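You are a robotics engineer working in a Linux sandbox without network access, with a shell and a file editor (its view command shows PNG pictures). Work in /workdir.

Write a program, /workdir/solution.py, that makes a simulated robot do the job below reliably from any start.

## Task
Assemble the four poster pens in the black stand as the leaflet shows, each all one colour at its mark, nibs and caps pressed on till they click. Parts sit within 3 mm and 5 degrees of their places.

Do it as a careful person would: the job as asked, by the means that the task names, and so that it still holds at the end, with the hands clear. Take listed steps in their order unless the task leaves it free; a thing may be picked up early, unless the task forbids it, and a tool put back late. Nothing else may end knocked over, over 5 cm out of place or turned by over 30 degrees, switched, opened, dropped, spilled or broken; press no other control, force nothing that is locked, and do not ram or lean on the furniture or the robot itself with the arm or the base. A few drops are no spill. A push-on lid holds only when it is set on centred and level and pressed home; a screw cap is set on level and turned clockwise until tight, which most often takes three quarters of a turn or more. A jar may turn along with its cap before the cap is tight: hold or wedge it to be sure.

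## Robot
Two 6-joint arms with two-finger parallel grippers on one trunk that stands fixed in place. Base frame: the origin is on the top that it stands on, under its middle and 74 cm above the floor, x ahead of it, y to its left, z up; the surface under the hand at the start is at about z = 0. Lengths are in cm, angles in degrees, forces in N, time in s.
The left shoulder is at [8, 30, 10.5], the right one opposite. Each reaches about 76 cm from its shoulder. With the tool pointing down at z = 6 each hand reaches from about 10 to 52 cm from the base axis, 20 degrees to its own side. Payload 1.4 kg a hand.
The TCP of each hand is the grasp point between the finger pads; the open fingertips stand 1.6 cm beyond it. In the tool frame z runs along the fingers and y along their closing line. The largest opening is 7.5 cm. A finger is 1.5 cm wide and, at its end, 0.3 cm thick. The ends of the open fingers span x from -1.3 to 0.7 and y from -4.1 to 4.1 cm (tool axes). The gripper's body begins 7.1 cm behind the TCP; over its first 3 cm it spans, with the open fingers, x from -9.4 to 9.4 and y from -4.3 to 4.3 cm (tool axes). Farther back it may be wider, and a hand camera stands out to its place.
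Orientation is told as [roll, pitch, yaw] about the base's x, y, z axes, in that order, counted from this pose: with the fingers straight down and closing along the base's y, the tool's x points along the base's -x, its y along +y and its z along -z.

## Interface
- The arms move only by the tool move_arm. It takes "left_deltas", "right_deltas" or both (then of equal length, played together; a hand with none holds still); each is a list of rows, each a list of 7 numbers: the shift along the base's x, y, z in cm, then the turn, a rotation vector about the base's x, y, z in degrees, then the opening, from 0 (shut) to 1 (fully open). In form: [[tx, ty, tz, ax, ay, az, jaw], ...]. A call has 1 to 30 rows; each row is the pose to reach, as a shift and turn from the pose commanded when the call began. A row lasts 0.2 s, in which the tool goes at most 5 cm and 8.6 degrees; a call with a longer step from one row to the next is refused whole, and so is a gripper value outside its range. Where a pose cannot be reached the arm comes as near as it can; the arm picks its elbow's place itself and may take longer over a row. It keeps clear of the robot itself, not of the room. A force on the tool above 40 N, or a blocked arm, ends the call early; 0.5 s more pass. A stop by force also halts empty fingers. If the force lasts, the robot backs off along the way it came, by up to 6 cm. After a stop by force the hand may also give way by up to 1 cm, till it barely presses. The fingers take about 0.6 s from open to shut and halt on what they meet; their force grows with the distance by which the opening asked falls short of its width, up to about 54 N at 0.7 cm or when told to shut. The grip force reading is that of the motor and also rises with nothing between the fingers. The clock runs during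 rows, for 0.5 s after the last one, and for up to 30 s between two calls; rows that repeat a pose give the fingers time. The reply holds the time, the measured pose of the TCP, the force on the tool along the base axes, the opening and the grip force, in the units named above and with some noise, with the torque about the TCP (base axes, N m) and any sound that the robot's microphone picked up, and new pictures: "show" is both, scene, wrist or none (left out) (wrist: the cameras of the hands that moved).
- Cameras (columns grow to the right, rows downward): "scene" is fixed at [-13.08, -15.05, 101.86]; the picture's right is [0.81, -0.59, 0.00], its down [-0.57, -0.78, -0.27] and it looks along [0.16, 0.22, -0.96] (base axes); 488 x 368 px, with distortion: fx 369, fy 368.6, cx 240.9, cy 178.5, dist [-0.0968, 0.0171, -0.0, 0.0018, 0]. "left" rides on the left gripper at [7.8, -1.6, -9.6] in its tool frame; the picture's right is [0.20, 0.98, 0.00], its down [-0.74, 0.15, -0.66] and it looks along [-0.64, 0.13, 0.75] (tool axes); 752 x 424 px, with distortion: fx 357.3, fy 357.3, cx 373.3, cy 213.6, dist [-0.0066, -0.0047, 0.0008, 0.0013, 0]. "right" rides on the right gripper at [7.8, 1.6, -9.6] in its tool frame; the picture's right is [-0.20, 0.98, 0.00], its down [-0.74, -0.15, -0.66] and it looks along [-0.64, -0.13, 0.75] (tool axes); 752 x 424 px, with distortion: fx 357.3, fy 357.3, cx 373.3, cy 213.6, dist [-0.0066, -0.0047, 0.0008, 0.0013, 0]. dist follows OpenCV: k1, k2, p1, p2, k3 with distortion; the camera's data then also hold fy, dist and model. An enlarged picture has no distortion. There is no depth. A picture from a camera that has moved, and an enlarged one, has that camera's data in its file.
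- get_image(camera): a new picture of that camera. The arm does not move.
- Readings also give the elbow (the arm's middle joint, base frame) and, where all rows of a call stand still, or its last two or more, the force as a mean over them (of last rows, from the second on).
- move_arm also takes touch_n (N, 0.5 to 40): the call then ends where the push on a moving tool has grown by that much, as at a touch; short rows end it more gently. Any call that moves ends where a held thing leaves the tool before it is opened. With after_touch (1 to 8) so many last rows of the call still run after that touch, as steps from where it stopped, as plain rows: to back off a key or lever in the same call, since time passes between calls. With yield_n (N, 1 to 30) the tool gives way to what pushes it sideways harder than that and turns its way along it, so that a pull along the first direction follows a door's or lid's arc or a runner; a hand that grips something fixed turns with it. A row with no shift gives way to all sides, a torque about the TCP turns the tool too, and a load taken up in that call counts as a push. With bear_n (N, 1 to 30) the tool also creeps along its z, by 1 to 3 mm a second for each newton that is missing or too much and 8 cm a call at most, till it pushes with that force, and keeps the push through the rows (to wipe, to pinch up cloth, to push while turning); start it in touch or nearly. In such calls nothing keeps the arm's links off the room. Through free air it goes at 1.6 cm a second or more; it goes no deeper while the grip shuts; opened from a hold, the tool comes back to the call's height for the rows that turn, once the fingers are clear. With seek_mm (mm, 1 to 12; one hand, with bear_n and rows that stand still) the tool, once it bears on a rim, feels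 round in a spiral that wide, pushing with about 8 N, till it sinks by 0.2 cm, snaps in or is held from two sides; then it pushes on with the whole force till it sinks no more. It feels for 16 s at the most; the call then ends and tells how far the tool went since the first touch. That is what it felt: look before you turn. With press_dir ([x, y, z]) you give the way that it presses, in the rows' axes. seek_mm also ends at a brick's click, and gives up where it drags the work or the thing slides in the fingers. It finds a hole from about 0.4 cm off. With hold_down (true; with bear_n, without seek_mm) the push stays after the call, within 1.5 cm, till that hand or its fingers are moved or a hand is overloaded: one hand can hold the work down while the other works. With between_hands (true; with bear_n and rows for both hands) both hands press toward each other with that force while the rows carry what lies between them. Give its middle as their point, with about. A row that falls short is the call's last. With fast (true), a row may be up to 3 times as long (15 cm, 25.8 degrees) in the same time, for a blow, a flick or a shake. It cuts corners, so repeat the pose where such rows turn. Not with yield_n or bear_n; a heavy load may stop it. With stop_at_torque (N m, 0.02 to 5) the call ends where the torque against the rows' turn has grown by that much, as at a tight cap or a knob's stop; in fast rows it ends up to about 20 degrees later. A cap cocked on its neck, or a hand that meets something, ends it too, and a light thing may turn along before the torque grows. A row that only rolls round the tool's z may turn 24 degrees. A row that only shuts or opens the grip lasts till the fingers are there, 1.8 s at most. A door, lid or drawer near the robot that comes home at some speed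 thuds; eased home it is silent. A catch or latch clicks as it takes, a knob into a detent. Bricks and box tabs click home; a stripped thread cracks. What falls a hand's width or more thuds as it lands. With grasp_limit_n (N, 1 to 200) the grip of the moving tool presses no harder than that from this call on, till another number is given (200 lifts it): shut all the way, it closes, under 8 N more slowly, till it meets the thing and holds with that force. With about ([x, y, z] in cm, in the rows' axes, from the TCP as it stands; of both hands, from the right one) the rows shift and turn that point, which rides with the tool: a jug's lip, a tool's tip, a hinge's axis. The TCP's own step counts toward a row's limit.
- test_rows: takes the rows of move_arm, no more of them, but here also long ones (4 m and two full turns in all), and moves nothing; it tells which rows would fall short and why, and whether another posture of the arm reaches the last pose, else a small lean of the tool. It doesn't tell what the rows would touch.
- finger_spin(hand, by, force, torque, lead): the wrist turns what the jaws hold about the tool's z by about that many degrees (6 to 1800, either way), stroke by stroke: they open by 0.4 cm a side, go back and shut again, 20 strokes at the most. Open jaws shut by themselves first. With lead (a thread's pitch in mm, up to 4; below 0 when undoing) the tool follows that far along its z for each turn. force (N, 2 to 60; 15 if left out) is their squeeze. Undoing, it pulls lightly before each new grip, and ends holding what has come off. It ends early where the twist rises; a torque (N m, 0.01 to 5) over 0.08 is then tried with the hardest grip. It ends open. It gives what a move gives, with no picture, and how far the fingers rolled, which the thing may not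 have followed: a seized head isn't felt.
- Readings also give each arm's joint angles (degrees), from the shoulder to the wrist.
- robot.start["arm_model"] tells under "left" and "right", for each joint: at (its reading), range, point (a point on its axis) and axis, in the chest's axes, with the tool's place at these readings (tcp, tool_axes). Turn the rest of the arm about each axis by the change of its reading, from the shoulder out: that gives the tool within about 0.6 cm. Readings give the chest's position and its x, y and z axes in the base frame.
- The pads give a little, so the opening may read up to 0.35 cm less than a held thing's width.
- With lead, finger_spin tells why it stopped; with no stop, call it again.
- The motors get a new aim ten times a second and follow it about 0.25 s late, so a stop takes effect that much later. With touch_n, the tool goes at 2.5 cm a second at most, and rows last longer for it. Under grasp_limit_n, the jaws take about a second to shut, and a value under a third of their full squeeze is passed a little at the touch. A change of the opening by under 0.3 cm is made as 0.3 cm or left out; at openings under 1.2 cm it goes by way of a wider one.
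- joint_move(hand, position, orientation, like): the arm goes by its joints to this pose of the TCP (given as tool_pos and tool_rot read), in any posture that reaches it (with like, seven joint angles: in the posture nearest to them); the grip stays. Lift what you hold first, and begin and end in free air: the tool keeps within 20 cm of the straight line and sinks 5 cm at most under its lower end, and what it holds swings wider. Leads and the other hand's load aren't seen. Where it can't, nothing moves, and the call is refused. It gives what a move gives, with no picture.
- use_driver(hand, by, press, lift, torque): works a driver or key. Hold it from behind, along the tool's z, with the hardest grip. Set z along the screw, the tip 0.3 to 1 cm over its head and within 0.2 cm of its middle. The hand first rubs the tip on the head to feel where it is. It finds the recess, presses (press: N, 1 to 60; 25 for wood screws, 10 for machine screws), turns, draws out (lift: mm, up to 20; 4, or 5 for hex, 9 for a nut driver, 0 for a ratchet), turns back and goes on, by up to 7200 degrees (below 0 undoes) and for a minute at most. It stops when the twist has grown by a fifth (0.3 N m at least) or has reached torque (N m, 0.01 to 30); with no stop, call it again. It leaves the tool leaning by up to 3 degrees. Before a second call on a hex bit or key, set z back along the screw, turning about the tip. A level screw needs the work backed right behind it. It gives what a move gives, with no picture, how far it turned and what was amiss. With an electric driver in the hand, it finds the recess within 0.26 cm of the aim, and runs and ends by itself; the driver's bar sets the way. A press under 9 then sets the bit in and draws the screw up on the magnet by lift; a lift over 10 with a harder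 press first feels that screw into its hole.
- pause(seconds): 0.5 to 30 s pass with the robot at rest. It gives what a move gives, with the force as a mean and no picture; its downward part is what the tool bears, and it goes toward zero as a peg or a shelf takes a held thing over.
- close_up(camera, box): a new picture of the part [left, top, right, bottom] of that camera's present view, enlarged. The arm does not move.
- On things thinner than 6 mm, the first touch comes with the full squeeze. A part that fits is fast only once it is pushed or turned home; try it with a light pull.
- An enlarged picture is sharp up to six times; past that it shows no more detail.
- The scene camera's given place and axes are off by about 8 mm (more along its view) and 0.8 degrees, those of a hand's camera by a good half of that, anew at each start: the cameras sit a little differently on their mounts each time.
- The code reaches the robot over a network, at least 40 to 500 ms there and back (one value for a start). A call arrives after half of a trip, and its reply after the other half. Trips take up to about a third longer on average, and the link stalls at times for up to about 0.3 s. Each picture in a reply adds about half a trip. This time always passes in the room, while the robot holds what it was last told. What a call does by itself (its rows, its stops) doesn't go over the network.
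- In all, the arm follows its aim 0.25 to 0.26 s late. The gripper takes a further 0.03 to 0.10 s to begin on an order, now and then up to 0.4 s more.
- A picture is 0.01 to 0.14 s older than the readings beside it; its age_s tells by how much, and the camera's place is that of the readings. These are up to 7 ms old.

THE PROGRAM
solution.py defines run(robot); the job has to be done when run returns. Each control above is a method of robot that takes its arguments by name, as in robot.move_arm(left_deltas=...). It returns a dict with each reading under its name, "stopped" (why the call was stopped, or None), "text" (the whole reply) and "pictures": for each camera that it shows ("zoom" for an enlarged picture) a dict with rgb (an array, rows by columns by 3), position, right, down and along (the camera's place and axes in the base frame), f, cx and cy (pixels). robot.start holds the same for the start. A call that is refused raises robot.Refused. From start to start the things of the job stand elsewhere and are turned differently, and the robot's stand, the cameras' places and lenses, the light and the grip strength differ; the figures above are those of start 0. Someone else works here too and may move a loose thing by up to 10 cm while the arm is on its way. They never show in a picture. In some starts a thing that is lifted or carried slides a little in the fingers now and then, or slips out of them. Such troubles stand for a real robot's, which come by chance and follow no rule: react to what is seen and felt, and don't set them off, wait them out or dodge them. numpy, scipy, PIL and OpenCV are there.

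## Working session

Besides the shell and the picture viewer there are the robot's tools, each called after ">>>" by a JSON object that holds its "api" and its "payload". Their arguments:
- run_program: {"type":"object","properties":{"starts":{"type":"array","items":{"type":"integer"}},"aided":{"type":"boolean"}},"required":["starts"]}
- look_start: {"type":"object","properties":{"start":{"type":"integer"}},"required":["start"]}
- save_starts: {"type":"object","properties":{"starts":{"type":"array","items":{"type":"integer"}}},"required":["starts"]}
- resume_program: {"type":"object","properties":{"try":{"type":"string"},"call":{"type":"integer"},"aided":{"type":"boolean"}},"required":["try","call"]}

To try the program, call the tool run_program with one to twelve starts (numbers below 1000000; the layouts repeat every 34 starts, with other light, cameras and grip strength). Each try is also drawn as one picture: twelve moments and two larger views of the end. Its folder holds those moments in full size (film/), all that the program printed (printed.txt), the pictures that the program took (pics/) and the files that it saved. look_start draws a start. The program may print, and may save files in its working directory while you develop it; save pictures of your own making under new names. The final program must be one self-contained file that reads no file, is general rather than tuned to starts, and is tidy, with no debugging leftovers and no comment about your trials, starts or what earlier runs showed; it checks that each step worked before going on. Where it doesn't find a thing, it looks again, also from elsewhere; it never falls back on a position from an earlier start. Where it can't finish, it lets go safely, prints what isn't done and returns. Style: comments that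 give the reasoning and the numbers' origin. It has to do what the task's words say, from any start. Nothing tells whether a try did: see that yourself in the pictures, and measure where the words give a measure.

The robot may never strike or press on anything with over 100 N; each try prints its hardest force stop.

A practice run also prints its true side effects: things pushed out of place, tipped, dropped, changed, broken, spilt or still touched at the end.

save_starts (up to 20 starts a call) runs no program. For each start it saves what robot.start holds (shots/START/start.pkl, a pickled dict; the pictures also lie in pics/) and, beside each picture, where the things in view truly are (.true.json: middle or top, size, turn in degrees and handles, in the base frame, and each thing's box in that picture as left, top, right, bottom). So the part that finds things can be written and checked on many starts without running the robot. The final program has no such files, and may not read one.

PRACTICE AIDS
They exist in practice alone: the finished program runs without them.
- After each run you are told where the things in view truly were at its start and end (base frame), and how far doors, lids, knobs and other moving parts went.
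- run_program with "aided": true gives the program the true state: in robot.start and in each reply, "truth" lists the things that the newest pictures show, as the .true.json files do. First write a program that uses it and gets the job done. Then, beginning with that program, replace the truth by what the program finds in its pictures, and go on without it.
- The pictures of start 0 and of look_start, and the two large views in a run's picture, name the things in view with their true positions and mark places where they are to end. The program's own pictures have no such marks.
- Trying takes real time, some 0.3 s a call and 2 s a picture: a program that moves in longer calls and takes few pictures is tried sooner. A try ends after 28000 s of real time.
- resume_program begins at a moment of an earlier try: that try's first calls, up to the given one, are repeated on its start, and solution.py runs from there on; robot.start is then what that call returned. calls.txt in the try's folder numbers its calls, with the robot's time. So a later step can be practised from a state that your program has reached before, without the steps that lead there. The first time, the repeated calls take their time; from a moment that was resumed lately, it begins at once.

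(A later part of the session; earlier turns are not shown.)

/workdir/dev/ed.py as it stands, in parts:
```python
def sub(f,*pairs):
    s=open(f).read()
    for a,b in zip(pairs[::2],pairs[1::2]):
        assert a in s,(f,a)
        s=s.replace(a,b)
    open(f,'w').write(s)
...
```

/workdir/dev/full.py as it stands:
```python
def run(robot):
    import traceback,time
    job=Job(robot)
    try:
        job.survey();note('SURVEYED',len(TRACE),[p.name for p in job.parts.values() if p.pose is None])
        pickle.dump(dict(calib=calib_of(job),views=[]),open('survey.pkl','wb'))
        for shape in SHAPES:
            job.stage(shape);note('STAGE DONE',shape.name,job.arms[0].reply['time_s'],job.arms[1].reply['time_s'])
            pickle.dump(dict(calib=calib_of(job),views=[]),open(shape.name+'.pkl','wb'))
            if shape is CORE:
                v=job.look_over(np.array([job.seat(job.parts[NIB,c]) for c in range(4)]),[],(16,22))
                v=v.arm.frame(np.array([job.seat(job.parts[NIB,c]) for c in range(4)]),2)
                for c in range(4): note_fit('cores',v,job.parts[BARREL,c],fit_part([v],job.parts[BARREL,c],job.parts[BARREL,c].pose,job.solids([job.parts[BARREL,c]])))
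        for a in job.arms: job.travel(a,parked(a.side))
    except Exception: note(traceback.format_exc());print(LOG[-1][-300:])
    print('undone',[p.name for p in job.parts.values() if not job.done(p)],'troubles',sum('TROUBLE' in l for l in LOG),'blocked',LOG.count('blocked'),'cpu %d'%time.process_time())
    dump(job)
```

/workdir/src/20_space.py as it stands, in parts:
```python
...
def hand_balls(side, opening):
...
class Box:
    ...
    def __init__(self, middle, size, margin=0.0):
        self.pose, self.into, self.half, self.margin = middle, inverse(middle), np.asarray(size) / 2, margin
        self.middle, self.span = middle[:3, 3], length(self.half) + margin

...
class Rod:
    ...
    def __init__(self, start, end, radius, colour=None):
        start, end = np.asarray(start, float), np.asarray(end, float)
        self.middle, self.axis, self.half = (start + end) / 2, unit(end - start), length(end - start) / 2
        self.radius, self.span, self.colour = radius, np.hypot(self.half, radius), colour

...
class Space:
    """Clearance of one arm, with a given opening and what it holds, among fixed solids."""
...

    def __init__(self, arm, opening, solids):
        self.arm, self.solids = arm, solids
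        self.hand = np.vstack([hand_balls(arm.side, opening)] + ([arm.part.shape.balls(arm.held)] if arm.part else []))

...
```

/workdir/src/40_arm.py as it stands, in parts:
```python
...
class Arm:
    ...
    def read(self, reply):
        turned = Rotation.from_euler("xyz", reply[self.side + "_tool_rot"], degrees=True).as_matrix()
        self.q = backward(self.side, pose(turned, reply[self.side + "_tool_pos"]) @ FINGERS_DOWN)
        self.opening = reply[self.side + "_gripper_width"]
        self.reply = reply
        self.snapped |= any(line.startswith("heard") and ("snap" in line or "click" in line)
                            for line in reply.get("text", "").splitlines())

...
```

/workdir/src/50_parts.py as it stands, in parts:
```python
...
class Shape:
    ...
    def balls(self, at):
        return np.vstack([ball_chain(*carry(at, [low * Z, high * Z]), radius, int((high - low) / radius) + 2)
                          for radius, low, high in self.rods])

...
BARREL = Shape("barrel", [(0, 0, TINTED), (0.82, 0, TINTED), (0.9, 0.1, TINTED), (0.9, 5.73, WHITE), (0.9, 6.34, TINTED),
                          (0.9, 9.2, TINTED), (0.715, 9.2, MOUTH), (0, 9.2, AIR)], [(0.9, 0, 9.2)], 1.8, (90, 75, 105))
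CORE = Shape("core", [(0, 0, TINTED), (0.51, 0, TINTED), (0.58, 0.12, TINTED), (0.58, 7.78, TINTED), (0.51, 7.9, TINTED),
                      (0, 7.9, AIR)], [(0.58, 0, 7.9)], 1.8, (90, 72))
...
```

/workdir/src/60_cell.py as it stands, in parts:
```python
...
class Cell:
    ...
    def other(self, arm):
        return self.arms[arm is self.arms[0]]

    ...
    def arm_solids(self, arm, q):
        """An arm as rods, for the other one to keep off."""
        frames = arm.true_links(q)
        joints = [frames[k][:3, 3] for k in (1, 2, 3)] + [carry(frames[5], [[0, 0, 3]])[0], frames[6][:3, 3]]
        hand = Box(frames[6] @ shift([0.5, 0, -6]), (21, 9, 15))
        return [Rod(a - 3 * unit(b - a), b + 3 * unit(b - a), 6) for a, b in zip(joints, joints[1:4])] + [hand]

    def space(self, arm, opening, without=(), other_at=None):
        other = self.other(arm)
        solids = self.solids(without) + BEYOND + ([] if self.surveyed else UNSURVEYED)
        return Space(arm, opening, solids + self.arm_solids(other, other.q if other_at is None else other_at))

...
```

```bash
cd /workdir; cat src/55_find.py
```

```text
# ------------------------------------------------------------------------------------------------
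# Finding the racks: each picture votes for where the table's map shows wood
# ------------------------------------------------------------------------------------------------

MAP_STEP, MAP_CORNER, MAP_SIZE = 0.25, np.array([2.0, -40.0, 1.9]), (160, 520)
RACK_SIZE, RACK_HEIGHTS = np.array([19.0, 9.5]), (1.4, 2.4)
ROW_Y, PEG_RADIUS, PEG_HEIGHT = 2.6, 0.65, 0.8  # the low rack has a row of holes and a row of pegs


def wood_share(rgb, white):
    hsv = hsv_of(rgb, white)
    return ramp(abs(hsv[..., 0] - 28), 22, 14) * ramp(hsv[..., 1], 0.13, 0.24) * ramp(hsv[..., 1], 0.7, 0.58)


class Rack:
    def __init__(self, top):
        self.top, self.height = top, min(RACK_HEIGHTS, key=lambda height: abs(height - top[2, 3]))
        self.solid = Box(top @ shift(-Z * self.height / 2), (*RACK_SIZE, self.height))
        self.peg_side = 0

    def under(self, points):
        return (abs(carry(inverse(self.top), points)[..., :2]) < RACK_SIZE / 2).all(-1)

    def outline(self, solids=()):
        def outline(view, at):
            points, tangents, outward = rectangle([0, 0, 0], RACK_SIZE, 30)
            # A side that faces the camera shows its foot as well as its top edge.
            facing = ((view.eye_in(at) - points) * outward).sum(1) > 5
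            points = np.vstack([points, points[facing][::2] - self.height * Z])
            tangents, outward = (np.vstack([part, part[facing][::2]]) for part in (tangents, outward))
            seen = view.sees(carry(at, points), solids)
            crease = np.r_[facing, np.zeros(len(points) - len(facing), bool)][seen, None]

            def suits(inner, outer):
                return wood_share(inner, view.white) * (1 - 0.7 * wood_share(outer, view.white) * ~crease)

            return points[seen], tangents[seen], outward[seen], suits

        return outline


def best_views(views, points, solids, count):
    """The views that show these points largest."""
    worth = [view.sees(points, solids).mean() ** 2 * view.f[0] / length(points[0] - view.camera[:3, 3]) for view in views]
    return [views[k] for k in np.argsort(worth)[::-1][:count] if worth[k] > 0.3 * max(worth)]


def find_racks(views, screens):
    """The two wooden rectangles, each at the height at which its edges agree best."""
    cells = grid(*map(np.arange, MAP_SIZE), [0]) * MAP_STEP + MAP_CORNER
    wood, total = np.zeros((2, len(cells)))
    for view in views:
        px, lines = view.project(cells), view.camera[:3, 3] - cells
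        # Near views from above count most; what the parts cover counts for nothing.
        worth = ramp(length(lines), 70, 25) * ramp(unit(lines)[:, 2], 0.3, 0.8) * view.inside(px)
        worth *= sample(open_pixels(view, screens) * (1 - shares_of(view).max(-1)), px)
        wood, total = wood + worth * sample(wood_share(view.smooth, view.white), px), total + worth
    wood = (wood / (total + 0.1)).reshape(MAP_SIZE)
    places, headings, scores = grid(*[np.arange(-48, 49) * MAP_STEP] * 2, [0]), np.arange(-180, 0, 3), []
    for heading in headings:
        out = (abs(carry(turn(2, -heading), places)[:, :2]) - RACK_SIZE / 2).max(1).reshape(97, 97)
        inner, border = out < 0, (out > 0.3) & (out < 1.5)
        scores.append(cv2.filter2D(wood, -1, inner / inner.sum() - border / border.sum(), borderType=cv2.BORDER_CONSTANT))
    scores, racks = np.array(scores), []
    while len(racks) < 2 and scores.max() > 0.25:
        k, i, j = np.unravel_index(scores.argmax(), scores.shape)
        scores[:, max(i - 60, 0):i + 60, max(j - 60, 0):j + 60] = 0
        middle = (MAP_CORNER + np.array([i, j, 0]) * MAP_STEP) * [1, 1, 0]
        tries = [Rack(shift(middle + height * Z) @ turn(2, headings[k])) for height in RACK_HEIGHTS]
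        near = best_views(views, carry(tries[0].top, grid([-7, 7], [-3, 3], [0])), screens, 6)
        fits = [fit_outline(near, rack.outline(), rack.top, [1, 1, 0.01, 0.01, 0.01, 4], 0.8) for rack in tries]
        racks.append(Rack(max(fits, key=lambda fit: fit.found).pose))
    return racks


# ------------------------------------------------------------------------------------------------
# Finding a part in one enlarged picture: its drawing is slid over each patch of its colour in all
# the attitudes in which it may rest, and the best matches are fitted to the edges.
# ------------------------------------------------------------------------------------------------

def open_pixels(view, screens):
    """1 where the picture shows the table or what is on it, 0 where the hand or a screen is in the way."""
    width, height = view.size // 4
    floor = on_plane(view, grid(np.arange(height), np.arange(width))[:, ::-1] * 4 + 1.5, 0.3)
    near = length(floor - view.camera[:3, 3]) < 80
    near[near] = view.sees(floor[near], screens, 0.25)
    return cv2.resize(near.reshape(height, width).astype(np.float32), tuple(view.size))


def paint(canvas, to_canvas, view, shape, at, sunk=0.0):
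    """Draws the shape's looks, far sections first; its lowest `sunk` cm are in a hole."""
    px = np.int32(8 * to_canvas(view.project(carry(at, np.maximum(shape.rings, [-9, -9, sunk]).reshape(-1, 3)))))
    px = px.reshape(len(shape.z), -1, 2)
    eye = (view.camera[:3, 3] - at[:3, 3]) @ at[:3, 2]
    for k in np.argsort(-abs(shape.z[1:] + shape.z[:-1] - 2 * eye)):
        if shape.z[k + 1] > max(shape.z[k], sunk):
            cv2.fillConvexPoly(canvas, cv2.convexHull(px[k:k + 2].reshape(-1, 2)), int(shape.looks[k]), shift=3)
    return canvas


def unexplained(view, screens, parts):
    """The open pixels, less those that the known parts cover."""
    known = np.zeros(view.size[::-1], np.uint8)
    for part in parts:
        if part.pose is not None and view.inside(view.project(carry(part.pose, part.shape.z[:, None] * Z)), -60).any():
            paint(known, lambda px: px, view, part.shape, part.pose)
    rim = 1 + 2 * int(0.2 * view.f[0] / view.camera[2, 3])
    return open_pixels(view, screens) * (cv2.dilate(known, np.ones((rim, rim), np.uint8)) == AIR)


def patches(view, colour, unknown):
    """Middles (pixels) and rough areas (square cm) of the unexplained patches of a colour."""
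    scale = view.f[0] / length(on_plane(view, view.size[None] / 2, 2)[0] - view.camera[:3, 3])
    own = (shares_of(view)[..., colour] * unknown > 0.5).astype(np.uint8)
    own = cv2.morphologyEx(own, cv2.MORPH_OPEN, np.ones((1 + int(scale / 14),) * 2, np.uint8))
    count, labels = cv2.connectedComponents(cv2.dilate(own, np.ones((1 + int(0.7 * scale),) * 2, np.uint8)))
    groups = [np.argwhere((labels == k) & (own > 0))[:, ::-1] for k in range(1, min(count, 40))]
    groups = sorted((group for group in groups if len(group) > max(8, 0.08 * scale**2)), key=len, reverse=True)
    return [(group.mean(0), len(group) / scale**2) for group in groups[:6]]


def guesses(view, part, px, unknown, support):
    """The poses in which the part's drawing suits the colours round this pixel best."""
    shape, step = part.shape, 0.11 if part.shape is NIB else 0.18
    scale = length(on_plane(view, px[None], 2)[0] - view.camera[:3, 3]) / view.f[0] / step
    half, slide = int((shape.length / 2 + 1.4) * 1.3 / step), int(2.6 / step)
    warp = np.c_[scale * np.eye(2), half + slide - scale * px]
    pale = ramp(hsv_of(view.smooth, view.white)[..., 1], 0.3, 0.2) * ramp(view.smooth.max(-1) / np.median(view.smooth), 0.6, 1.1)
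    own, pale, known = (cv2.warpAffine(cv2.blur(np.float32(image * unknown), (1 + int(1 / scale),) * 2), warp,
                                       (2 * (half + slide) + 1,) * 2) for image in (shares_of(view)[..., part.colour], pale, 1))
    options = []
    for tilt, heading in [(0, 0), (180, 0)] + list(itertools.product(shape.lying, range(0, 360, 15))):
        attitude = turn(2, heading) @ turn(1, tilt) @ shift(-Z * shape.length / 2)
        rise = -shape.hull(attitude)[:, 2].min()
        ground = support(on_plane(view, px[None], rise + 0.7))[0] if tilt in (0, 180, shape.lying[0]) else 0
        sunk = min(shape.sunk, ground) if tilt == 0 else 0
        at = shift(on_plane(view, px[None], ground + rise - sunk)[0]) @ attitude
        looks = paint(np.zeros((2 * half + 1,) * 2, np.uint8), lambda p: (p - px) * scale + half, view, shape, at, sunk)
        tinted, white, near = np.float32(looks == TINTED), np.float32(looks == WHITE), cv2.dilate(looks, np.ones((7, 7)))

        def overlap(image, drawing):
            return cv2.matchTemplate(image, np.float32(drawing), cv2.TM_CCORR)

        score = 2 * overlap(own, tinted) / (np.maximum(overlap(known, tinted), 0.7 * tinted.sum()) + overlap(own, near > 0) + 1)
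        if shape is NIB:
            score *= 0.4 + 0.6 * overlap(pale, white) / (white.sum() + 1)
        moved = (np.array(np.unravel_index(score.argmax(), score.shape)[::-1]) - slide) / scale
        options.append((score.max() + 0.04 * (tilt in (0, shape.lying[0])),
                        shift(on_plane(view, (px + moved)[None], ground + rise - sunk)[0]) @ attitude))
    chosen = []
    for score, at in sorted(options, key=lambda option: -option[0]):
        if score > (0.3 if shape is NIB else 0.65) and all(angle_between(at[:3, 2], other[:3, 2]) > 28 for other in chosen):
            chosen.append(at)
    return chosen[:4]


def likeness(view, part, at, solids):
    """How well the part's colour fills its outline at this pose, and no more than that (0 to 1)."""
    shape, eye = part.shape, view.eye_in(at)
    sight = unit(shape.length / 2 * Z - eye)
    across = unit(np.cross(sight, Z))
    lengthwise = np.cross(across, sight)
    half = shape.length / 2 * lengthwise[2] + shape.radius * abs(sight[2]) + 0.7
    probes = grid(np.linspace(-half, half, 56), np.linspace(-1, 1, 22) * (shape.radius + 0.4))
    rays = unit(shape.length / 2 * Z + probes @ [lengthwise, across] - eye)
    far, looks = shape.cast(eye, rays)
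    # Rays that miss the part are followed to where they pass its axis.
    passing = eye[2] - rays[:, 2] * (rays[:, :2] @ eye[:2]) / np.maximum(1 - rays[:, 2] ** 2, 1e-6)
    beside = ((np.clip(passing, 0, shape.length)[:, None] * Z - eye) * rays).sum(1)
    points = carry(at, eye + rays * np.where(looks == AIR, beside, far)[:, None])
    seen = view.sees(points, solids, 0.06) & (looks != MOUTH)
    kin = [solid for solid in solids if solid.colour == part.colour]  # these may show behind it
    seen &= (looks != AIR) | ~in_shadow(carry(at, eye + rays * (beside + 12)[:, None]), view.camera[:3, 3], kin, 0.1)
    own = sample(shares_of(view), view.project(points))[:, part.colour] * seen
    return 2 * own @ (looks == TINTED) / ((seen & (looks == TINTED)).sum() + own.sum() + 3)


def fit_part(views, part, guess, solids, spread=None, reach=0.4, prior=None):
    """Fits a part to pictures; the fit's merit tells how surely it is there, by the last of them."""
    view, lean = views[-1], 1.5 if abs(guess[2, 2]) > 0.99 else 12
    fit = fit_outline(views, part.outline(solids), guess, [*(spread or [0.6] * 3 + [lean] * 2), 0.01], reach, prior)
    shown = len(part.outline(solids)(view, fit.pose)[0]) / (1 + len(part.shape.edges(view.eye_in(fit.pose), 4 / view.f[0])[0]))
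    fit.merit = fit.found * likeness(view, part, fit.pose, solids) * ramp(shown, 0.2, 0.5)
    return fit


def right_way_round(view, part, fit, solids):
    """A cap looks much the same from both ends; its chamfer and its mouth decide."""
    if part.shape is not CAP:
        return fit
    other = fit_part([view], part, fit.pose @ shift(CAP.length * Z) @ turn(1, 180), solids, reach=0.25)
    note("   flip", fit.found, other.found)
    return other if other.found > fit.found + 0.02 else fit


def rested(view, shape, at, support):
    """The pose slid along the line of sight till the part rests; its size tells its distance less well."""
    middle = carry(at, [shape.length / 2 * Z])
    levels = [0, support(middle)[0]] + ([max(support(middle)[0] - shape.sunk, 0)] if at[2, 2] > 0.98 else [])
    gap = min((shape.hull(at)[:, 2].min() - level for level in levels), key=abs)
    sight = middle[0] - view.camera[:3, 3]
    return shift(-sight * gap / min(sight[2], -0.4 * length(sight))) @ at if abs(gap) < 0.7 else at


def find_part(view, part, unknown, solids, support):
    """The best fit of a part anywhere in a picture, or None."""
    fits = []
    for px, area in patches(view, part.colour, unknown):
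        if (area < 2.2) if part.shape is NIB else (area > 1.2):
            fits += [fit_part([view], part, guess, solids) for guess in guesses(view, part, px, unknown, support)]
    best = max(fits, key=lambda fit: fit.merit, default=None)
    return right_way_round(view, part, best, solids) if best and best.merit > 0.4 else best
```

```bash
cd /workdir; cat src/30_view.py; grep -n "^def \|^class \|^[A-Z_, ]* = " src/35_colour.py; cat dev/ed.py dev/shots.py dev/blob.py
```

```text
# ------------------------------------------------------------------------------------------------
# Pictures, and fitting a known shape to their edges
# ------------------------------------------------------------------------------------------------

GAMMA = 1.8
COLOURS = ("red", "yellow", "green", "blue")


def nominal_mount(side):
    """The hand camera in the tool frame, as the robot's description gives it."""
    s = SIDES[side]
    axes = np.array([[0.203 * s, 0.979, 0], [-0.739, 0.153 * s, -0.657], [-0.643, 0.133 * s, 0.754]]).T
    return pose(Rotation.from_matrix(axes).as_matrix(), [7.82, -1.63 * s, -9.62])


class Lens:
    def __init__(self, picture):
        self.f = np.array([picture["f"], picture.get("fy", picture["f"])])
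        self.centre = np.array([picture["cx"], picture["cy"]])
        self.dist = np.asarray(picture.get("dist", np.zeros(5)), float)
        self.size = np.array(picture["rgb"].shape[1::-1])

    def pixels(self, points):
        """Where points of the camera's frame appear; far outside if they are behind it."""
        xy = np.clip(points[..., :2] / np.maximum(points[..., 2:], 1e-3), -1.6, 1.6)
        if self.dist.any():
            k1, k2, p1, p2, k3 = self.dist
            r2, cross = (xy**2).sum(-1, keepdims=True), 2 * xy[..., :1] * xy[..., 1:]
            xy = xy * (1 + r2 * (k1 + r2 * (k2 + r2 * k3))) + cross * [p1, p2] + (r2 + 2 * xy**2) * [p2, p1]
        return xy * self.f + self.centre

    def inside(self, px, border=2):
        return ((px >= border) & (px <= self.size - 1 - border)).all(-1)


def behind_hand(points, eye, opening, margin=0.12):
    """Which points of the tool frame the fingers or the rail hide from the camera at eye."""
    depth = np.maximum(points[..., 2:] - eye[2], 1e-6)
    # Each ray is tested where it passes the fingers' front face, and at fixed heights.
    front = eye[2] + depth * (eye[0] - FINGER_FRONT) / np.maximum(eye[0] - points[..., :1], 1e-6)
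    z = np.concatenate([np.clip(front, -6.2, 1.6), 0 * front + np.linspace(1.6 + margin, -6.2, 24)], -1)
    back, thick = finger_at(z)
    share = (z - eye[2]) / depth
    x = eye[0] + share * (points[..., :1] - eye[0])
    y = abs(eye[1] + share * (points[..., 1:2] - eye[1])) - opening / 2
    solid = (x < FINGER_FRONT + margin) & (x > back - margin) & (y > -margin) & (y < thick + margin)
    solid[..., -1] |= (x[..., -1] < FINGER_FRONT - 2.6) & (y[..., -1] < 2.6)
    return (solid & (share < 1)).any(-1) | (points[..., 2] < -6)


class View(Lens):
    """A hand camera's picture with the arm's readings, placed by the arm's calibration."""

    def __init__(self, picture, arm):
        super().__init__(picture)
        self.arm, self.q, self.opening = arm, arm.q.copy(), arm.opening
        self.rgb, self.white = picture["rgb"], arm.white
        self.zoom = self.f[0] / arm.lens.f[0]
        self._smooth = self._light = self._shares = None
        self.place()

    def place(self):
        frames = self.arm.true_links(self.q)
        self.tool, self.upper_arm = frames[6], Rod(*carry(frames[1], [-4 * Z, UPPER_ARM * Z]), 6.5)
        self.camera = self.tool @ self.arm.mount

    @property
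    def smooth(self):
        if self._smooth is None:
            self._smooth = cv2.GaussianBlur(self.rgb.astype(np.float32), (0, 0), 0.8)
        return self._smooth

    @property
    def light(self):
        """The picture in linear light, where blur spreads an edge evenly to both sides."""
        if self._light is None:
            self._light = cv2.GaussianBlur(np.float32(np.arange(256) ** GAMMA)[self.rgb], (0, 0), 0.8)
        return self._light

    def eye_in(self, at):
        return carry(inverse(at), self.camera[None, :3, 3])[0]

    def project(self, points):
        into = inverse(self.camera)
        return self.pixels(points @ into[:3, :3].T + into[:3, 3])

    def sees(self, points, solids=(), margin=0.12):
        """Which points are in the picture and hidden neither by the arm nor by these solids."""
        into = inverse(self.tool)
        seen = self.inside(self.project(points))
        seen &= ~behind_hand(points @ into[:3, :3].T + into[:3, 3], self.arm.mount[:3, 3], self.opening, margin)
        return seen & ~in_shadow(points, self.camera[:3, 3], [self.upper_arm, *solids], margin)


def in_shadow(points, eye, solids, margin):
    """Which points have one of the solids between them and the eye (by marching along the rays)."""
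    flat = points.reshape(-1, 3)
    hidden = np.zeros(len(flat), bool)
    way, far = unit(eye - flat), length(eye - flat)
    for solid in solids:
        closest = np.clip(((solid.middle - flat) * way).sum(-1), 0, far)
        near = np.flatnonzero(~hidden & (length(flat + way * closest[:, None] - solid.middle) < solid.span + margin))
        gone = np.maximum(closest[near] - solid.span, 3 * margin + 0.1)
        for _ in range(24):
            if not len(near):
                break
            gap = solid.distance(flat[near] + way[near] * gone[:, None])
            hidden[near[gap < margin]] = True
            gone = gone + np.maximum(gap, 0.15)
            on = (gap >= margin) & (gone < np.minimum(far[near], closest[near] + solid.span))
            near, gone = near[on], gone[on]
    return hidden.reshape(points.shape[:-1])


def sample(image, px):
    """The image at sub-pixel places (any shape of n x m x 2, or n x 2)."""
    flat = px.reshape(-1, 2).astype(np.float32)
    padded = np.resize(flat, (len(flat) // 1000 + 1, 1000, 2))
    values = cv2.remap(image, padded, None, cv2.INTER_LINEAR, borderMode=cv2.BORDER_REPLICATE)
    return values.reshape((-1,) + image.shape[2:])[:len(flat)].reshape(px.shape[:-1] + image.shape[2:])


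def find_edges(view, px, normal, reach, suits=None):
    """The best edge across each outline point: its offset in pixels and its weight (0 to 1).

    suits(inner, outer) rates the colours on the two sides of a candidate."""
    half = int(np.ceil(reach)) + 4
    offsets = np.arange(-half - 4, half + 0.1, 0.5)
    places = px[:, None] + normal[:, None] * offsets[:, None]
    lengthwise = normal[:, None, ::-1] * [1.5, -1.5]
    light = sum(sample(view.light, places + k * lengthwise) for k in (-1, 0, 1)) / 3
    profile = light ** (1 / GAMMA)
    slope = length(profile[:, 2:] - profile[:, :-2])[:, 4:-4]
    offsets, inner, outer = offsets[5:-5], profile[:, :-10], profile[:, 10:]
    # Contrast counts against the brightness, so that edges in the shade are found too.
    contrast = slope / (8 + 0.06 * length(profile[:, 5:-5]))
    merit = contrast / (contrast + 0.5) * (1 if suits is None else suits(inner, outer))
    peak = (slope >= np.roll(slope, 1, 1)) & (slope >= np.roll(slope, -1, 1)) & (abs(offsets) <= reach)
    best = np.argmax(merit * peak * np.exp(-0.5 * (offsets / reach) ** 2), 1)
    rows = np.arange(len(px))
    close = abs(offsets - offsets[best, None]) <= 2.5
    rise = (light[:, 2:] - light[:, :-2])[:, 4:-4]
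    slope = (rise * unit(rise[rows, best, None])).sum(-1) * close
    share = np.maximum(slope - 0.6 * slope.max(1, keepdims=True), 0) + 1e-9 * close
    weight = (merit * peak)[rows, best]
    return (share * offsets).sum(1) / share.sum(1), np.clip((weight - 0.12) / 0.45, 0, 1)


class Fit:
    """A fitted pose, its covariance (in its own axes) and the share of its outline that was found."""

    def __init__(self, at, covariance, found, count):
        self.pose, self.covariance, self.found, self.count = at, covariance, found, count


def fit_outline(views, outline, start, spread, reach, prior=None):
    """Moves a pose till the outline lies on the pictures' edges.

    outline(view, pose) gives the visible edge points, their tangents and outward directions (all
    in the shape's frame), and a colour test. spread is how far (cm and degrees, own axes) the pose
    may be from prior; reach is how far the edges may be at first, in cm."""
    at, prior = start, start if prior is None else prior
    stiffness = np.diag(1 / np.asarray(spread, float) ** 2)
    information, found, count = stiffness, 0.0, 0
    for shrink in (1, 1, 0.6, 0.35, 0.2, 0.1, 0):
        rows, misses, weights, windows = [], [], [], []
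        for view in views:
            points, tangents, outward, suits = outline(view, at)
            if not len(points):
                continue
            into = inverse(view.camera) @ at
            px = view.pixels(carry(into, points))
            normal = unit(view.pixels(carry(into, points + 0.01 * tangents)) - px)[:, ::-1] * [1, -1]
            normal *= np.sign(((view.pixels(carry(into, points + 0.01 * outward)) - px) * normal).sum(1))[:, None]
            window = np.clip(shrink * reach * view.f[0] / np.median(carry(into, points)[:, 2]), 2.0, 45)
            miss, weight = find_edges(view, px, normal, window, suits)
            nudged = view.pixels(carry(into @ twist(0.001 * np.eye(6)), points))
            rows.append((((nudged - px) * normal).sum(-1) / 0.001).T)
            misses.append(miss), weights.append(weight), windows.append(np.full(len(px), window))
        if not rows:
            break
        rows, misses, weights, windows = map(np.concatenate, (rows, misses, weights, windows))
        drift, move = untwist(inverse(prior) @ at), np.zeros(6)
        for scale in (1, 0.5, 0.3, 0.25, 0.25):
            left = misses - rows @ move
            # Neighbouring edge points share their errors, so each counts as if good to 1.5 pixels.
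            trust = weights / (1 + (left / (scale * windows + 0.2)) ** 2) ** 2 / 1.5**2
            information = (rows.T * trust) @ rows + stiffness
            move = np.linalg.solve(information, (rows.T * trust) @ misses - stiffness @ drift)
        at = at @ twist(move)
        found, count = np.mean((abs(misses - rows @ move) < 1.2) & (weights > 0.15)), len(misses)
    return Fit(at, np.linalg.inv(information), found, count)

4:HUES = np.float32([0, 50, 130, 220])
5:HUE_TOLERANCE = np.float32([17, 14, 28, 24])
6:LEAST_SATURATION = np.float32([0.42, 0.52, 0.33, 0.33])
7:TINTS = unit(np.array([[2.0, -1, -1], [1, 1, -2], [-1, 2, -1], [-1, 0, 1]]))  # the colours' directions from grey
10:def ramp(value, low, high):
14:def white_of(rgb):
22:def hsv_of(rgb, white):
27:def colour_shares(rgb, white):
35:def shares_of(view):
41:def brighter_outside(inner, outer):
45:def finger_outline(view, _at=None):
58:def find_mount(views):
82:STAND_SIZE = np.array([19.95, 7.16, 3.7])
83:SLOT_X = np.array([-7.5, -2.5, 2.5, 7.5])
84:HOLE_Y, HOLE_RADIUS = 0.41, 0.945
85:MARK_Y, MARK_SIZE, MARK_TOP = -2.19, np.array([2.783, 1.79]), 3.85
88:def rectangle(middle, size, count):
96:def circle(middle, radius, count):
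102:def stand_outline(solids=()):
128:def blobs(view, least=25):
138:def on_plane(view, px, height):
145:def find_stand(view):
def sub(f,*pairs):
    s=open(f).read()
    for a,b in zip(pairs[::2],pairs[1::2]):
        assert a in s,(f,a)
        s=s.replace(a,b)
    open(f,'w').write(s)
def cut(f,a,b,new):
    s=open(f).read();i=s.index(a);j=s.index(b,i) if b else len(s);open(f,'w').write(s[:i]+new+s[j:])
exec(open('/workdir/dev/ana.py').read())
r=sys.argv[1];p=glob.glob('/workdir/runs/%03d_*/state.pkl'%int(r))[0] if r.isdigit() else r
sel=None
if len(sys.argv)>2:
    sel=[]
    for t in sys.argv[2].split(','):
        a=t.split('-');sel+=range(int(a[0]),int(a[-1])+1)
n=len(sel) if sel else 99
shots(p,sel,*((4,.62) if n>6 else (3,.8) if n>4 else (2,1)))
import sys,pickle,base64
print("BLOB=%r"%base64.b64encode(pickle.dumps(pickle.load(open(sys.argv[1],'rb'))['calib'])))
```

```bash
cd /workdir; cat > tmp/ed1.py <<'EOF'
exec(open('dev/ed.py').read())
sub('src/20_space.py','''    def __init__(self, arm, opening, solids):
        self.arm, self.solids = arm, solids
        self.hand = np.vstack([hand_balls(arm.side, opening)] + ([arm.part.shape.balls(arm.held)] if arm.part else []))''',
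'''    def __init__(self, arm, opening, solids, loaded):
        self.arm, self.solids = arm, solids
        self.hand = np.vstack([hand_balls(arm.side, opening)] + ([arm.part.shape.balls(arm.held)] if loaded else []))''')
sub('src/60_cell.py','''        return Space(arm, opening, solids + self.arm_solids(other, other.q if other_at is None else other_at))''',
'''        solids += self.arm_solids(other, other.q if other_at is None else other_at)
        return Space(arm, opening, solids, arm.part is not None and arm.part not in without)''')
sub('dev/full.py',"            if shape is CORE:","            if shape is CORE and all(job.parts[BARREL,c].fitted for c in range(4)):")
EOF
python3 tmp/ed1.py; dev/mk.sh dev/full.py; python3 dev/blob.py runs/019_start17/survey.pkl > tmp/blobA.py; cat dev/e7.py; grep -n "" runs/019_start17/calls.txt | sed -n '95,125p' | cut -c1-150
```

```text
def run(robot):
    import traceback
    cell=resumed(robot,BLOB)
    try:
        for key in [(BARREL,2),(CORE,2),(NIB,2),(CAP,2)]:
            cell.assemble(cell.parts[key])
        for a in cell.arms: cell.travel(a,parked(a.side))
    except Exception: note(traceback.format_exc())
    dump(cell)
95:95 217.4 s get_image
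96:96 217.6 s close_up
97:97 218.1 s close_up
98:98 226.2 s move_arm
99:99 227.1 s move_arm
100:100 233.3 s move_arm
101:101 233.3 s get_image
102:102 233.5 s close_up
103:103 237.0 s close_up
104:104 244.4 s move_arm
105:105 244.4 s get_image
106:106 244.6 s close_up
107:107 249.0 s move_arm
108:108 250.1 s move_arm
109:109 250.1 s get_image
110:110 250.5 s close_up
111:111 252.3 s move_arm
112:112 253.5 s move_arm
113:113 254.9 s move_arm
114:114 256.2 s move_arm
115:115 257.4 s move_arm
116:116 258.8 s move_arm
117:117 259.9 s move_arm
118:118 268.8 s move_arm
119:119 270.2 s move_arm
120:120 271.1 s move_arm
121:121 271.2 s get_image
122:122 271.3 s close_up
123:123 273.0 s move_arm
124:124 281.9 s move_arm
125:125 286.4 s move_arm
```

>>> {"api": "run_program", "payload": {"starts": [17,7]}}

```text
start 17: the program ran to its end; ended at 551 s after 362 calls; force stops 0; side effects: none; picture: runs/020_start17/film.png
truly, at the start (base frame, cm): iron pen stand middle [15.5, 12.7, 1.9], turned -150.0 degrees; red pen barrel middle [21.6, 33.0, 5.2], turned -90.0 degrees; red ink core middle [16.4, 38.0, 4.6], turned -90.0 degrees; yellow pen barrel middle [21.6, 43.0, 5.2], turned -90.0 degrees; yellow ink core middle [16.4, 28.0, 4.6], turned -90.0 degrees; green pen barrel middle [21.6, 28.0, 5.2], turned -90.0 degrees; blue pen barrel middle [21.6, 38.0, 5.2], turned -90.0 degrees; blue ink core middle [16.4, 33.0, 4.6], turned -90.0 degrees; red pen nib middle [12.3, -19.6, 0.7], turned -138.0 degrees; red pen cap middle [21.6, -4.0, 3.4], turned -90.0 degrees; yellow pen nib middle [16.4, -9.0, 2.7], turned -90.0 degrees; yellow pen cap middle [21.6, -14.0, 3.4], turned -90.0 degrees; green pen nib middle [16.4, -4.0, 2.7], turned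 -90.0 degrees; green pen cap middle [21.6, -19.0, 3.4], turned -90.0 degrees; blue pen nib middle [16.4, -14.0, 2.7], turned -90.0 degrees; blue pen cap middle [21.6, -9.0, 3.4], turned -90.0 degrees
truly, at the end (base frame, cm): iron pen stand middle [15.5, 12.7, 1.9], turned -150.0 degrees; red pen barrel middle [22.2, 16.0, 5.6], turned -148.0 degrees; red ink core middle [22.2, 16.0, 5.3], turned 156.0 degrees; yellow pen barrel middle [17.9, 13.6, 5.6], turned 156.0 degrees; yellow ink core middle [17.9, 13.5, 5.3], turned -70.0 degrees; green pen barrel middle [13.5, 11.1, 5.6], turned -162.0 degrees; green ink core middle [13.5, 11.1, 5.3], turned -161.0 degrees; blue pen barrel middle [9.3, 8.5, 5.6], turned 169.0 degrees; blue ink core middle [11.2, 28.4, 0.6], turned 163.0 degrees; red pen nib middle [12.3, -19.6, 0.7], turned -138.0 degrees; red pen cap middle [21.6, -4.0, 3.4], turned -90.0 degrees; yellow pen nib middle [16.4, -9.0, 2.7], turned -90.0 degrees; yellow pen cap middle [21.6, -14.0, 3.4], turned -90.0 degrees; green pen nib middle [16.4, -4.0, 2.7], turned -90.0 degrees; green pen cap middle [21.6, -19.0, 3.4], turned -90.0 degrees; blue pen nib middle [16.4, -14.0, 2.7], turned -90.0 degrees
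Traceback (most recent call last):
  File "solution.py", line 2038, in run
    v=job.look_over(np.array([job.seat(job.parts[NIB,c]) for c in range(4)]),[],(16,22))
  File "solution.py", line 1380, in look_over
    raise Trouble("no place to look from")
<run_path>.Trouble: no place to look from

undone ['blue core', 'red nib', 'yellow nib', 'green nib', 'blue nib', 'red cap', 'yellow cap', 'green cap', 'blue cap'] troubles 5 blocked 0 cpu 87

start 7: the program ran to its end; ended at 1018 s after 379 calls; force stops 0; side effects: none; picture: runs/020_start7/film.png
truly, at the start (base frame, cm): iron pen stand middle [17.3, 12.3, 1.9], turned 25.0 degrees; red pen barrel middle [22.1, 33.8, 5.2], turned -84.0 degrees; red ink core middle [16.4, 38.2, 4.6], turned -84.0 degrees; yellow pen barrel middle [21.1, 43.7, 5.2], turned -84.0 degrees; yellow ink core middle [17.4, 28.3, 4.6], turned -84.0 degrees; green pen barrel middle [22.6, 28.8, 5.2], turned -84.0 degrees; green ink core middle [15.9, 43.2, 4.6], turned -84.0 degrees; blue pen barrel middle [21.6, 38.7, 5.2], turned -84.0 degrees; blue ink core middle [16.9, 33.2, 4.6], turned -84.0 degrees; red pen nib middle [16.4, -19.0, 2.7], turned -90.0 degrees; yellow pen nib middle [16.4, -9.0, 2.7], turned -90.0 degrees; yellow pen cap middle [21.6, -14.0, 3.4], turned -90.0 degrees; green pen cap middle [21.6, -19.0, 3.4], turned -90.0 degrees; blue pen nib middle [16.4, -14.0, 2.7], turned -90.0 degrees; blue pen cap middle [19.9, -6.6, 2.4], turned -139.0 degrees; barrel rack middle [19.2, 36.0, 1.2], turned -84.0 degrees
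truly, at the end (base frame, cm): iron pen stand middle [17.3, 12.3, 1.9], turned 25.0 degrees; red pen barrel middle [10.4, 9.5, 5.6], turned -136.0 degrees; red ink core middle [16.4, 38.2, 4.6], turned -84.0 degrees; yellow pen barrel middle [21.1, 43.7, 5.2], turned -84.0 degrees; yellow ink core middle [17.4, 28.3, 4.6], turned -84.0 degrees; green ink core middle [15.9, 43.2, 4.6], turned -84.0 degrees; blue pen barrel middle [23.9, 15.9, 5.6], turned -121.0 degrees; blue ink core middle [16.9, 33.2, 4.6], turned -84.0 degrees; red pen nib middle [16.4, -19.0, 2.7], turned -90.0 degrees; yellow pen nib middle [16.4, -9.0, 2.7], turned -90.0 degrees; yellow pen cap middle [21.6, -14.0, 3.4], turned -90.0 degrees; green pen cap middle [21.6, -19.0, 3.4], turned -90.0 degrees; blue pen nib middle [16.4, -14.0, 2.7], turned -90.0 degrees; barrel rack middle [19.2, 36.0, 1.2], turned -84.0 degrees
undone ['yellow barrel', 'red core', 'yellow core', 'green core', 'blue core', 'red nib', 'yellow nib', 'green nib', 'blue nib', 'red cap', 'yellow cap', 'green cap', 'blue cap'] troubles 12 blocked 0 cpu 175
```

```bash
cd /workdir; sed -n '/SURVEYED/,$p' runs/020_start17/log.txt | cut -c1-170
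```

```text
SURVEYED 43 []
plan red barrel left lean 13 open 3.10 cost 0.35 0.73 [ 1.02 -0.    8.4 ]
anchor rack f0.97 n38 [ 0.29 -0.04  0.05  0.11  0.08 -0.21]
inspect #6 red barrel m0.93 f0.97 n202 [22.38 33.69  0.57] tilt 0.2
   rested [-0.02 -0.01  0.03]
pick open 3.10 cost 0.82
   miss (10 -1 -14) (5 2 -4) (7 14 -2)
grip 1.72 25.7 [ 0.07  0.1  -0.02]
   miss (-6 -3 22) (3 2 -6) (-5 7 8)
anchor stand f1.00 n77 [ 0.11  0.02 -0.02  0.01  0.05 -0.05]
anchor stand f0.99 n141 [-0.01 -0.    0.   -0.01  0.02 -0.03]
held #7 red barrel m0.90 f0.93 n188 [23.01 16.23  5.57] tilt 0.1
   moved in hand [-0.05  0.1  -0.03  0.21  0.83  0.  ] off [ 0.03 -0.19  4.57]
   miss (16 2 5) (9 -9 7) (-1 -4 -11)
anchor stand f1.00 n56 [-0.04 -0.01  0.03  0.03 -0.03  0.12]
held #8 red barrel m0.92 f0.95 n191 [22.96 16.41  4.15] tilt 0.1
   moved in hand [-0.   -0.01  0.01 -0.01 -0.06 -0.  ] off [-0.02 -0.01  3.15]
   miss (-6 3 -5) (-14 8 -3) (-6 -2 -4) (-5 -4 5) (-1 2 2) (0 4 -1)
in [ 0.   -0.04  0.11] [0.8, 0.2, 0.6]
   miss (6 -6 16) (-15 9 -19)
anchor stand f0.89 n75 [-0.    0.03 -0.01  0.03 -0.03  0.1 ]
check #9 red barrel m0.96 f0.98 n366 [23.06 16.39  1.03] tilt 0.1
   off [ 0.08 -0.03  0.03]
plan yellow barrel left lean 13 open 3.10 cost 0.28 0.74 [1.02 0.   8.4 ]
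anchor rack f1.00 n28 [ 0.2  -0.01  0.03  0.01  0.    0.18]
doubt #10 yellow barrel m0.16 f0.20 n193 [22.22 43.39 -0.48] tilt 2.3
inspect #10 yellow barrel m0.80 f0.86 n207 [22.22 43.74  0.65] tilt 0.6
   rested [ 0.    0.03 -0.04]
pick open 3.10 cost 0.53
   miss (9 -11 -9) (-7 13 -7) (-3 10 -2)
grip 1.71 26.6 [-0.01  0.07  0.06]
   miss (9 -9 28) (7 5 3) (-2 -4 -15)
anchor stand f0.94 n136 [ 0.04  0.05  0.01  0.09 -0.19  0.12]
anchor stand f0.94 n251 [-0.01  0.    0.    0.    0.01 -0.01]
held #11 yellow barrel m0.84 f0.87 n191 [18.49 13.6   5.65] tilt 0.3
   moved in hand [-0.11  0.05  0.01 -0.1   0.74  0.  ] off [-0.17 -0.31  4.65]
   miss (-8 -26 20) (-11 -7 -6) (-7 -6 -3)
anchor stand f0.98 n111 [ 0.05  0.01  0.    0.01  0.03 -0.11]
held #12 yellow barrel m0.81 f0.84 n192 [18.77 14.01  4.09] tilt 0.1
   moved in hand [-0.    0.01  0.01  0.05 -0.    0.  ] off [0.12 0.11 3.09]
   miss (9 15 -7) (0 10 -4) (-1 2 -13) (-5 2 -81) (-34 20 -76) (-83 63 11) (-83 57 -39) (-75 48 -23) (-67 38 -67) (13 -26 60) (14 -24 50)
in [-0.14  0.24 -0.4 ] [1.1, 0.5, 12.2]
   miss (0 -15 11) (-11 9 2)
anchor stand f0.87 n177 [-0.01  0.01 -0.02  0.17  0.05  0.03]
check #13 yellow barrel m0.91 f0.94 n368 [18.71 13.87  1.09] tilt 0.3
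   off [ 0.05 -0.03  0.09]
plan green barrel left lean 13 open 3.10 cost 0.40 0.86 [ 1.02 -0.    8.4 ]
anchor rack f0.93 n54 [ 0.5  -0.14  0.14 -0.07  0.45 -0.15]
inspect #14 green barrel m0.83 f0.91 n204 [22.47 28.88  0.54] tilt 0.4
   rested [-0.04 -0.02  0.07]
pick open 3.10 cost 0.57
   miss (13 -3 0) (5 -6 -2) (-3 14 6)
grip 1.71 25.5 [-0.02  0.19  0.06]
   miss (4 -3 45) (3 -2 -10) (3 0 0)
anchor stand f0.92 n195 [ 0.12  0.09  0.    0.14 -0.24 -0.05]
anchor stand f0.90 n347 [-0.    0.01  0.    0.05 -0.01  0.01]
held #15 green barrel m0.82 f0.86 n184 [14.51 11.29  5.71] tilt 2.2
   moved in hand [-0.05  0.2  -0.02  0.97  1.05 -0.  ] off [ 0.18 -0.11  4.71]
   miss (21 5 19) (17 -6 8) (-6 7 -7)
anchor stand f0.88 n129 [-0.14  0.    0.01 -0.01  0.02  0.11]
held #16 green barrel m0.81 f0.84 n189 [14.27 11.27  4.12] tilt 0.1
   moved in hand [-0.   -0.    0.01 -0.01 -0.03  0.  ] off [-0.07 -0.13  3.12]
   miss (-10 2 15) (3 8 1) (0 0 6) (-2 -3 -8) (4 1 0) (-3 9 -8)
in [ 0.03 -0.09  0.18] [0.3, -0.1, 0.4]
   miss (6 -4 22) (1 -4 -7)
anchor stand f0.92 n209 [ 0.05 -0.03 -0.   -0.01  0.11 -0.03]
check #17 green barrel m0.95 f0.97 n366 [14.46 11.31  1.08] tilt 0.2
   off [ 0.13 -0.08  0.08]
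plan blue barrel left lean 13 open 3.10 cost 0.24 0.65 [ 1.02 -0.    8.4 ]
anchor rack f0.98 n45 [ 0.24 -0.05  0.05  0.04  0.    0.05]
inspect #18 blue barrel m0.94 f0.97 n204 [22.32 38.73  0.58] tilt 0.4
   rested [-0.01 -0.01  0.02]
pick open 3.10 cost 0.56
   miss (-5 -5 -3) (-4 1 13) (-3 -5 -2)
grip 1.72 26.2 [-0.01 -0.09 -0.06]
   miss (7 4 28) (15 10 -4) (-3 5 -8)
anchor stand f0.90 n168 [ 0.08  0.13  0.05  0.18 -0.23 -0.04]
anchor stand f0.89 n269 [-0.    0.01 -0.    0.04 -0.01  0.01]
held #19 blue barrel m0.85 f0.87 n198 [9.91 8.67 5.66] tilt 0.6
   moved in hand [-0.04 -0.   -0.02 -0.47  0.58  0.  ] off [-0.1  -0.21  4.66]
   miss (23 -22 10) (-3 -11 21) (-10 21 -12) (-2 -4 3)
anchor stand f0.91 n85 [-0.04  0.02 -0.02  0.   -0.09  0.11]
held #20 blue barrel m0.86 f0.89 n198 [9.99 8.93 4.03] tilt 0.1
   moved in hand [-0.    0.01 -0.    0.05  0.02 -0.  ] off [-0.03  0.05  3.03]
   miss (4 1 4) (-3 3 0) (-10 -1 -4) (-6 -1 -10) (0 -1 -16) (3 9 4)
in [-0.03 -0.09  0.06] [-0.1, 0.0, 1.5]
   miss (5 12 12) (8 -13 6)
anchor stand f0.87 n204 [ 0.06 -0.05  0.01 -0.01 -0.04 -0.16]
check #21 blue barrel m0.92 f0.94 n367 [10.11  8.77  1.07] tilt 0.1
   off [ 0.09 -0.11  0.07]
STAGE DONE barrel 383.9 233.8
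plan red core left lean 25 open 2.46 cost 1.41 1.67 [1.46 0.   5.73]
anchor rack f1.00 n49 [ 0.25 -0.06  0.07 -0.05 -0.09  0.06]
inspect #22 red core m0.92 f0.94 n71 [17.05 38.55  0.63] tilt 0.1
   rested [ 0.    0.03 -0.03]
pick open 2.46 cost 1.47
   miss (-1 10 -9) (0 -5 3) (-5 -9 1) (6 4 -14) (-2 2 10)
grip 1.07 26.7 [-0.04  0.02  0.11]
   miss (9 1 26) (-2 2 -9) (-2 -1 7)
anchor stand f1.00 n3 [ 0.03 -0.07 -0.04  0.   -0.02  0.03]
target #23 red barrel m0.62 f0.94 n163 [23.06 16.39  0.88] tilt 0.1
   moved [ 0.   -0.   -0.15  0.08 -0.15 -0.  ]
held #23 red core m0.95 f1.00 n55 [23.11 16.09 12.27] tilt 0.9
   moved in hand [-0.02  0.1  -0.05  0.56 -0.16  0.  ] off [ 0.05 -0.28 11.05]
   miss (5 -22 17) (1 8 -4) (2 5 -1)
target #24 red barrel m0.95 f0.99 n146 [23.02 16.32  0.88] tilt 0.2
   moved [-0.04 -0.07  0.01  0.1   0.12  0.  ]
held #24 red core m0.92 f0.96 n55 [23.05 16.32 10.44] tilt 0.0
   moved in hand [ 0.   -0.   -0.    0.01  0.01 -0.  ] off [0.   0.04 9.2 ]
   miss (1 -10 0) (-3 4 -5) (4 0 2) (-1 -4 1) (-2 -2 4) (-5 9 2) (11 -9 1) (-2 5 -4)
in [ 0.02 -0.05  5.24] [-0.1, 0.5, 1.1]
   miss (12 -1 0) (-28 20 14)
anchor stand f1.00 n8 [ 0.06 -0.04 -0.03  0.   -0.01  0.03]
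check #25 red barrel m0.86 f0.88 n220 [22.99 16.38  1.  ] tilt 0.1
   off [ 0.01 -0.04 -0.  ]
plan yellow core left lean 19 open 2.46 cost 1.70 2.83 [ 1.47 -0.    7.15]
anchor rack f0.96 n69 [ 0.34 -0.13  0.03 -0.11  0.11  0.01]
inspect #26 yellow core m0.97 f0.99 n78 [17.07 28.6   0.67] tilt 0.3
   rested [ 0.03  0.05 -0.07]
pick open 2.46 cost 1.77
   miss (9 0 -13) (5 -3 -8)
  TEXT left hand out of reach, approached as far as the arm can: row 2 (row 2: the arm would meet the robot's body; short by 0.8 cm and 0.0 degrees)
STOP ["left hand out of reach, approached as far as the arm can: row 2 (row 2: the arm would meet the robot's body; short by 0.8 cm and 0.0 degrees)"] None [-18.77 -40.13
TROUBLE the left arm was stopped
   miss (10 4 20) (5 2 -1) (-9 -19 7)
plan green core left lean 25 open 2.46 cost 0.96 1.37 [1.2  0.   5.74]
anchor rack f0.92 n49 [ 0.08 -0.08  0.03  0.14  0.24 -0.01]
inspect #27 green core m0.98 f1.00 n78 [17.02 43.64  0.67] tilt 0.2
   rested [ 0.06  0.02 -0.06]
pick open 2.46 cost 1.08
   miss (7 3 11) (-13 6 17) (12 1 -7) (11 -3 11) (-2 -9 -13) (-12 9 16) (-3 6 13) (6 5 10)
grip 1.06 27.4 [ 0.09 -0.02  0.04]
   miss (7 6 -6) (2 -11 17) (14 16 -3)
anchor stand f0.94 n32 [-0.08  0.13 -0.14 -0.13 -0.14 -0.05]
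target #28 green barrel m0.93 f0.96 n282 [14.35 11.32  1.08] tilt 0.1
   moved [-0.11  0.01  0.01  0.23  0.04  0.  ]
held #28 green core m0.68 f0.96 n52 [14.17 11.24 11.97] tilt 0.8
   moved in hand [-0.07 -0.02  0.09 -0.7   0.37  0.  ] off [-0.17 -0.08 10.54]
   miss (14 -13 -12) (13 -1 3) (-2 4 -7)
target #29 green barrel m0.97 f1.00 n144 [14.39 11.37  1.09] tilt 0.0
   moved [ 0.04  0.05  0.01  0.01  0.04 -0.  ]
held #29 green core m0.66 f0.94 n52 [14.36 11.28 10.71] tilt 0.2
   moved in hand [-0.    0.01  0.01  0.09 -0.02 -0.  ] off [-0.02 -0.08  9.27]
   miss (-2 -4 -5) (-1 -13 -6) (-5 11 -10) (-2 -3 6) (1 -6 5) (-5 -1 4) (-5 -11 1)
in [0.05 0.11 5.37] [-1.0, -1.2, -0.3]
   miss (5 2 23) (17 1 -17)
anchor stand f0.97 n29 [-0.03  0.   -0.04 -0.06  0.    0.  ]
check #30 green barrel m0.93 f0.96 n280 [14.19 11.39  1.24] tilt 0.4
   off [-0.15 -0.01  0.24]
plan blue core left lean 13 open 2.46 cost 0.67 2.17 [1.11 0.   7.23]
anchor rack f1.00 n41 [ 0.27 -0.08  0.08 -0.07  0.01  0.02]
inspect #31 blue core m0.96 f0.98 n57 [17.09 33.61  0.57] tilt 0.3
   rested [-0.01 -0.02  0.03]
pick open 2.46 cost 0.82
   miss (32 -6 2) (15 -2 1) (-10 -3 -7) (-2 -6 -5)
grip 1.08 26.9 [ 0.01 -0.07 -0.02]
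   miss (1 6 10) (0 -2 7) (0 2 10)
TROUBLE the hand has no room to put the blue core in
TROUBLE the hand has no room to put the blue core in
TROUBLE the hand has no room to put the blue core in
plan yellow core left lean 19 open 2.46 cost 1.63 3.49 [ 1.47 -0.    7.15]
anchor rack f0.98 n64 [ 0.38 -0.12 -0.1  -0.07 -0.1  -0.22]
inspect #32 yellow core m0.97 f0.99 n78 [17.06 28.66  0.74] tilt 0.6
   rested [ 0.06  0.09 -0.13]
pick open 2.46 cost 1.76
   miss (-9 2 -26) (-6 5 0)
  TEXT left hand out of reach, approached as far as the arm can: row 2 (row 2: the arm would meet the robot's body; short by 0.8 cm and 0.0 degrees)
STOP ["left hand out of reach, approached as far as the arm can: row 2 (row 2: the arm would meet the robot's body; short by 0.8 cm and 0.0 degrees)"] None [-18.66 -39.03
TROUBLE the left arm was stopped
   miss (26 -8 18) (3 17 -1) (3 8 -15)
plan yellow core left lean 19 open 2.46 cost 1.68 3.24 [ 1.47 -0.    7.15]
anchor rack f1.00 n30 [ 0.24 -0.18  0.02 -0.11 -0.02  0.06]
inspect #33 yellow core m0.98 f1.00 n55 [17.21 28.65  0.57] tilt 0.8
   rested [-0.01  0.02  0.03]
pick open 2.46 cost 1.71
   miss (32 -2 2) (0 3 12) (-22 5 -9) (9 2 -13) (8 2 -13) (2 -5 6)
grip 1.06 29.3 [-0.06 -0.03  0.  ]
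   miss (20 -4 23) (-7 0 3) (0 5 1)
anchor stand f0.89 n18 [ 0.07  0.01 -0.02 -0.01 -0.02 -0.  ]
target #34 yellow barrel m0.69 f0.93 n168 [18.65 13.92  1.08] tilt 0.1
   moved [-0.06  0.04 -0.01 -0.    0.3  -0.  ]
held #34 yellow core m0.98 f1.00 n68 [18.7  13.43 12.57] tilt 1.1
   moved in hand [ 0.08  0.04  0.04 -0.13 -0.52  0.  ] off [ 0.05 -0.49 11.13]
   miss (40 -22 11) (2 -4 5) (-1 7 -10) (0 7 6)
target #35 yellow barrel m0.94 f0.99 n146 [18.73 13.91  1.09] tilt 0.1
   moved [ 0.08 -0.01  0.   -0.03  0.01 -0.  ]
held #35 yellow core m0.97 f0.99 n68 [18.65 13.85 10.58] tilt 0.1
   moved in hand [-0.    0.01  0.01  0.06 -0.05 -0.  ] off [-0.08 -0.07  9.14]
   miss (8 -2 -2) (-8 -4 3) (-1 3 -4) (-5 0 8) (-3 0 -5) (4 2 -6) (5 -9 2) (-5 -12 -10) (1 3 10) (5 1 -11)
in [-0.05 -0.01  3.96] [1.1, 0.2, 0.2]
   miss (-4 23 0) (-4 -4 -9)
anchor stand f0.83 n72 [-0.04 -0.01  0.03  0.02 -0.14  0.14]
check #36 yellow barrel m0.89 f0.91 n362 [18.7  13.86  1.1 ] tilt 0.5
   off [ 0.04 -0.05  0.1 ]
STAGE DONE core 551.0 233.8
Traceback (most recent call last):
  File "solution.py", line 2038, in run
    v=job.look_over(np.array([job.seat(job.parts[NIB,c]) for c in range(4)]),[],(16,22))
  File "solution.py", line 1380, in look_over
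    raise Trouble("no place to look from")
<run_path>.Trouble: no place to look from
```

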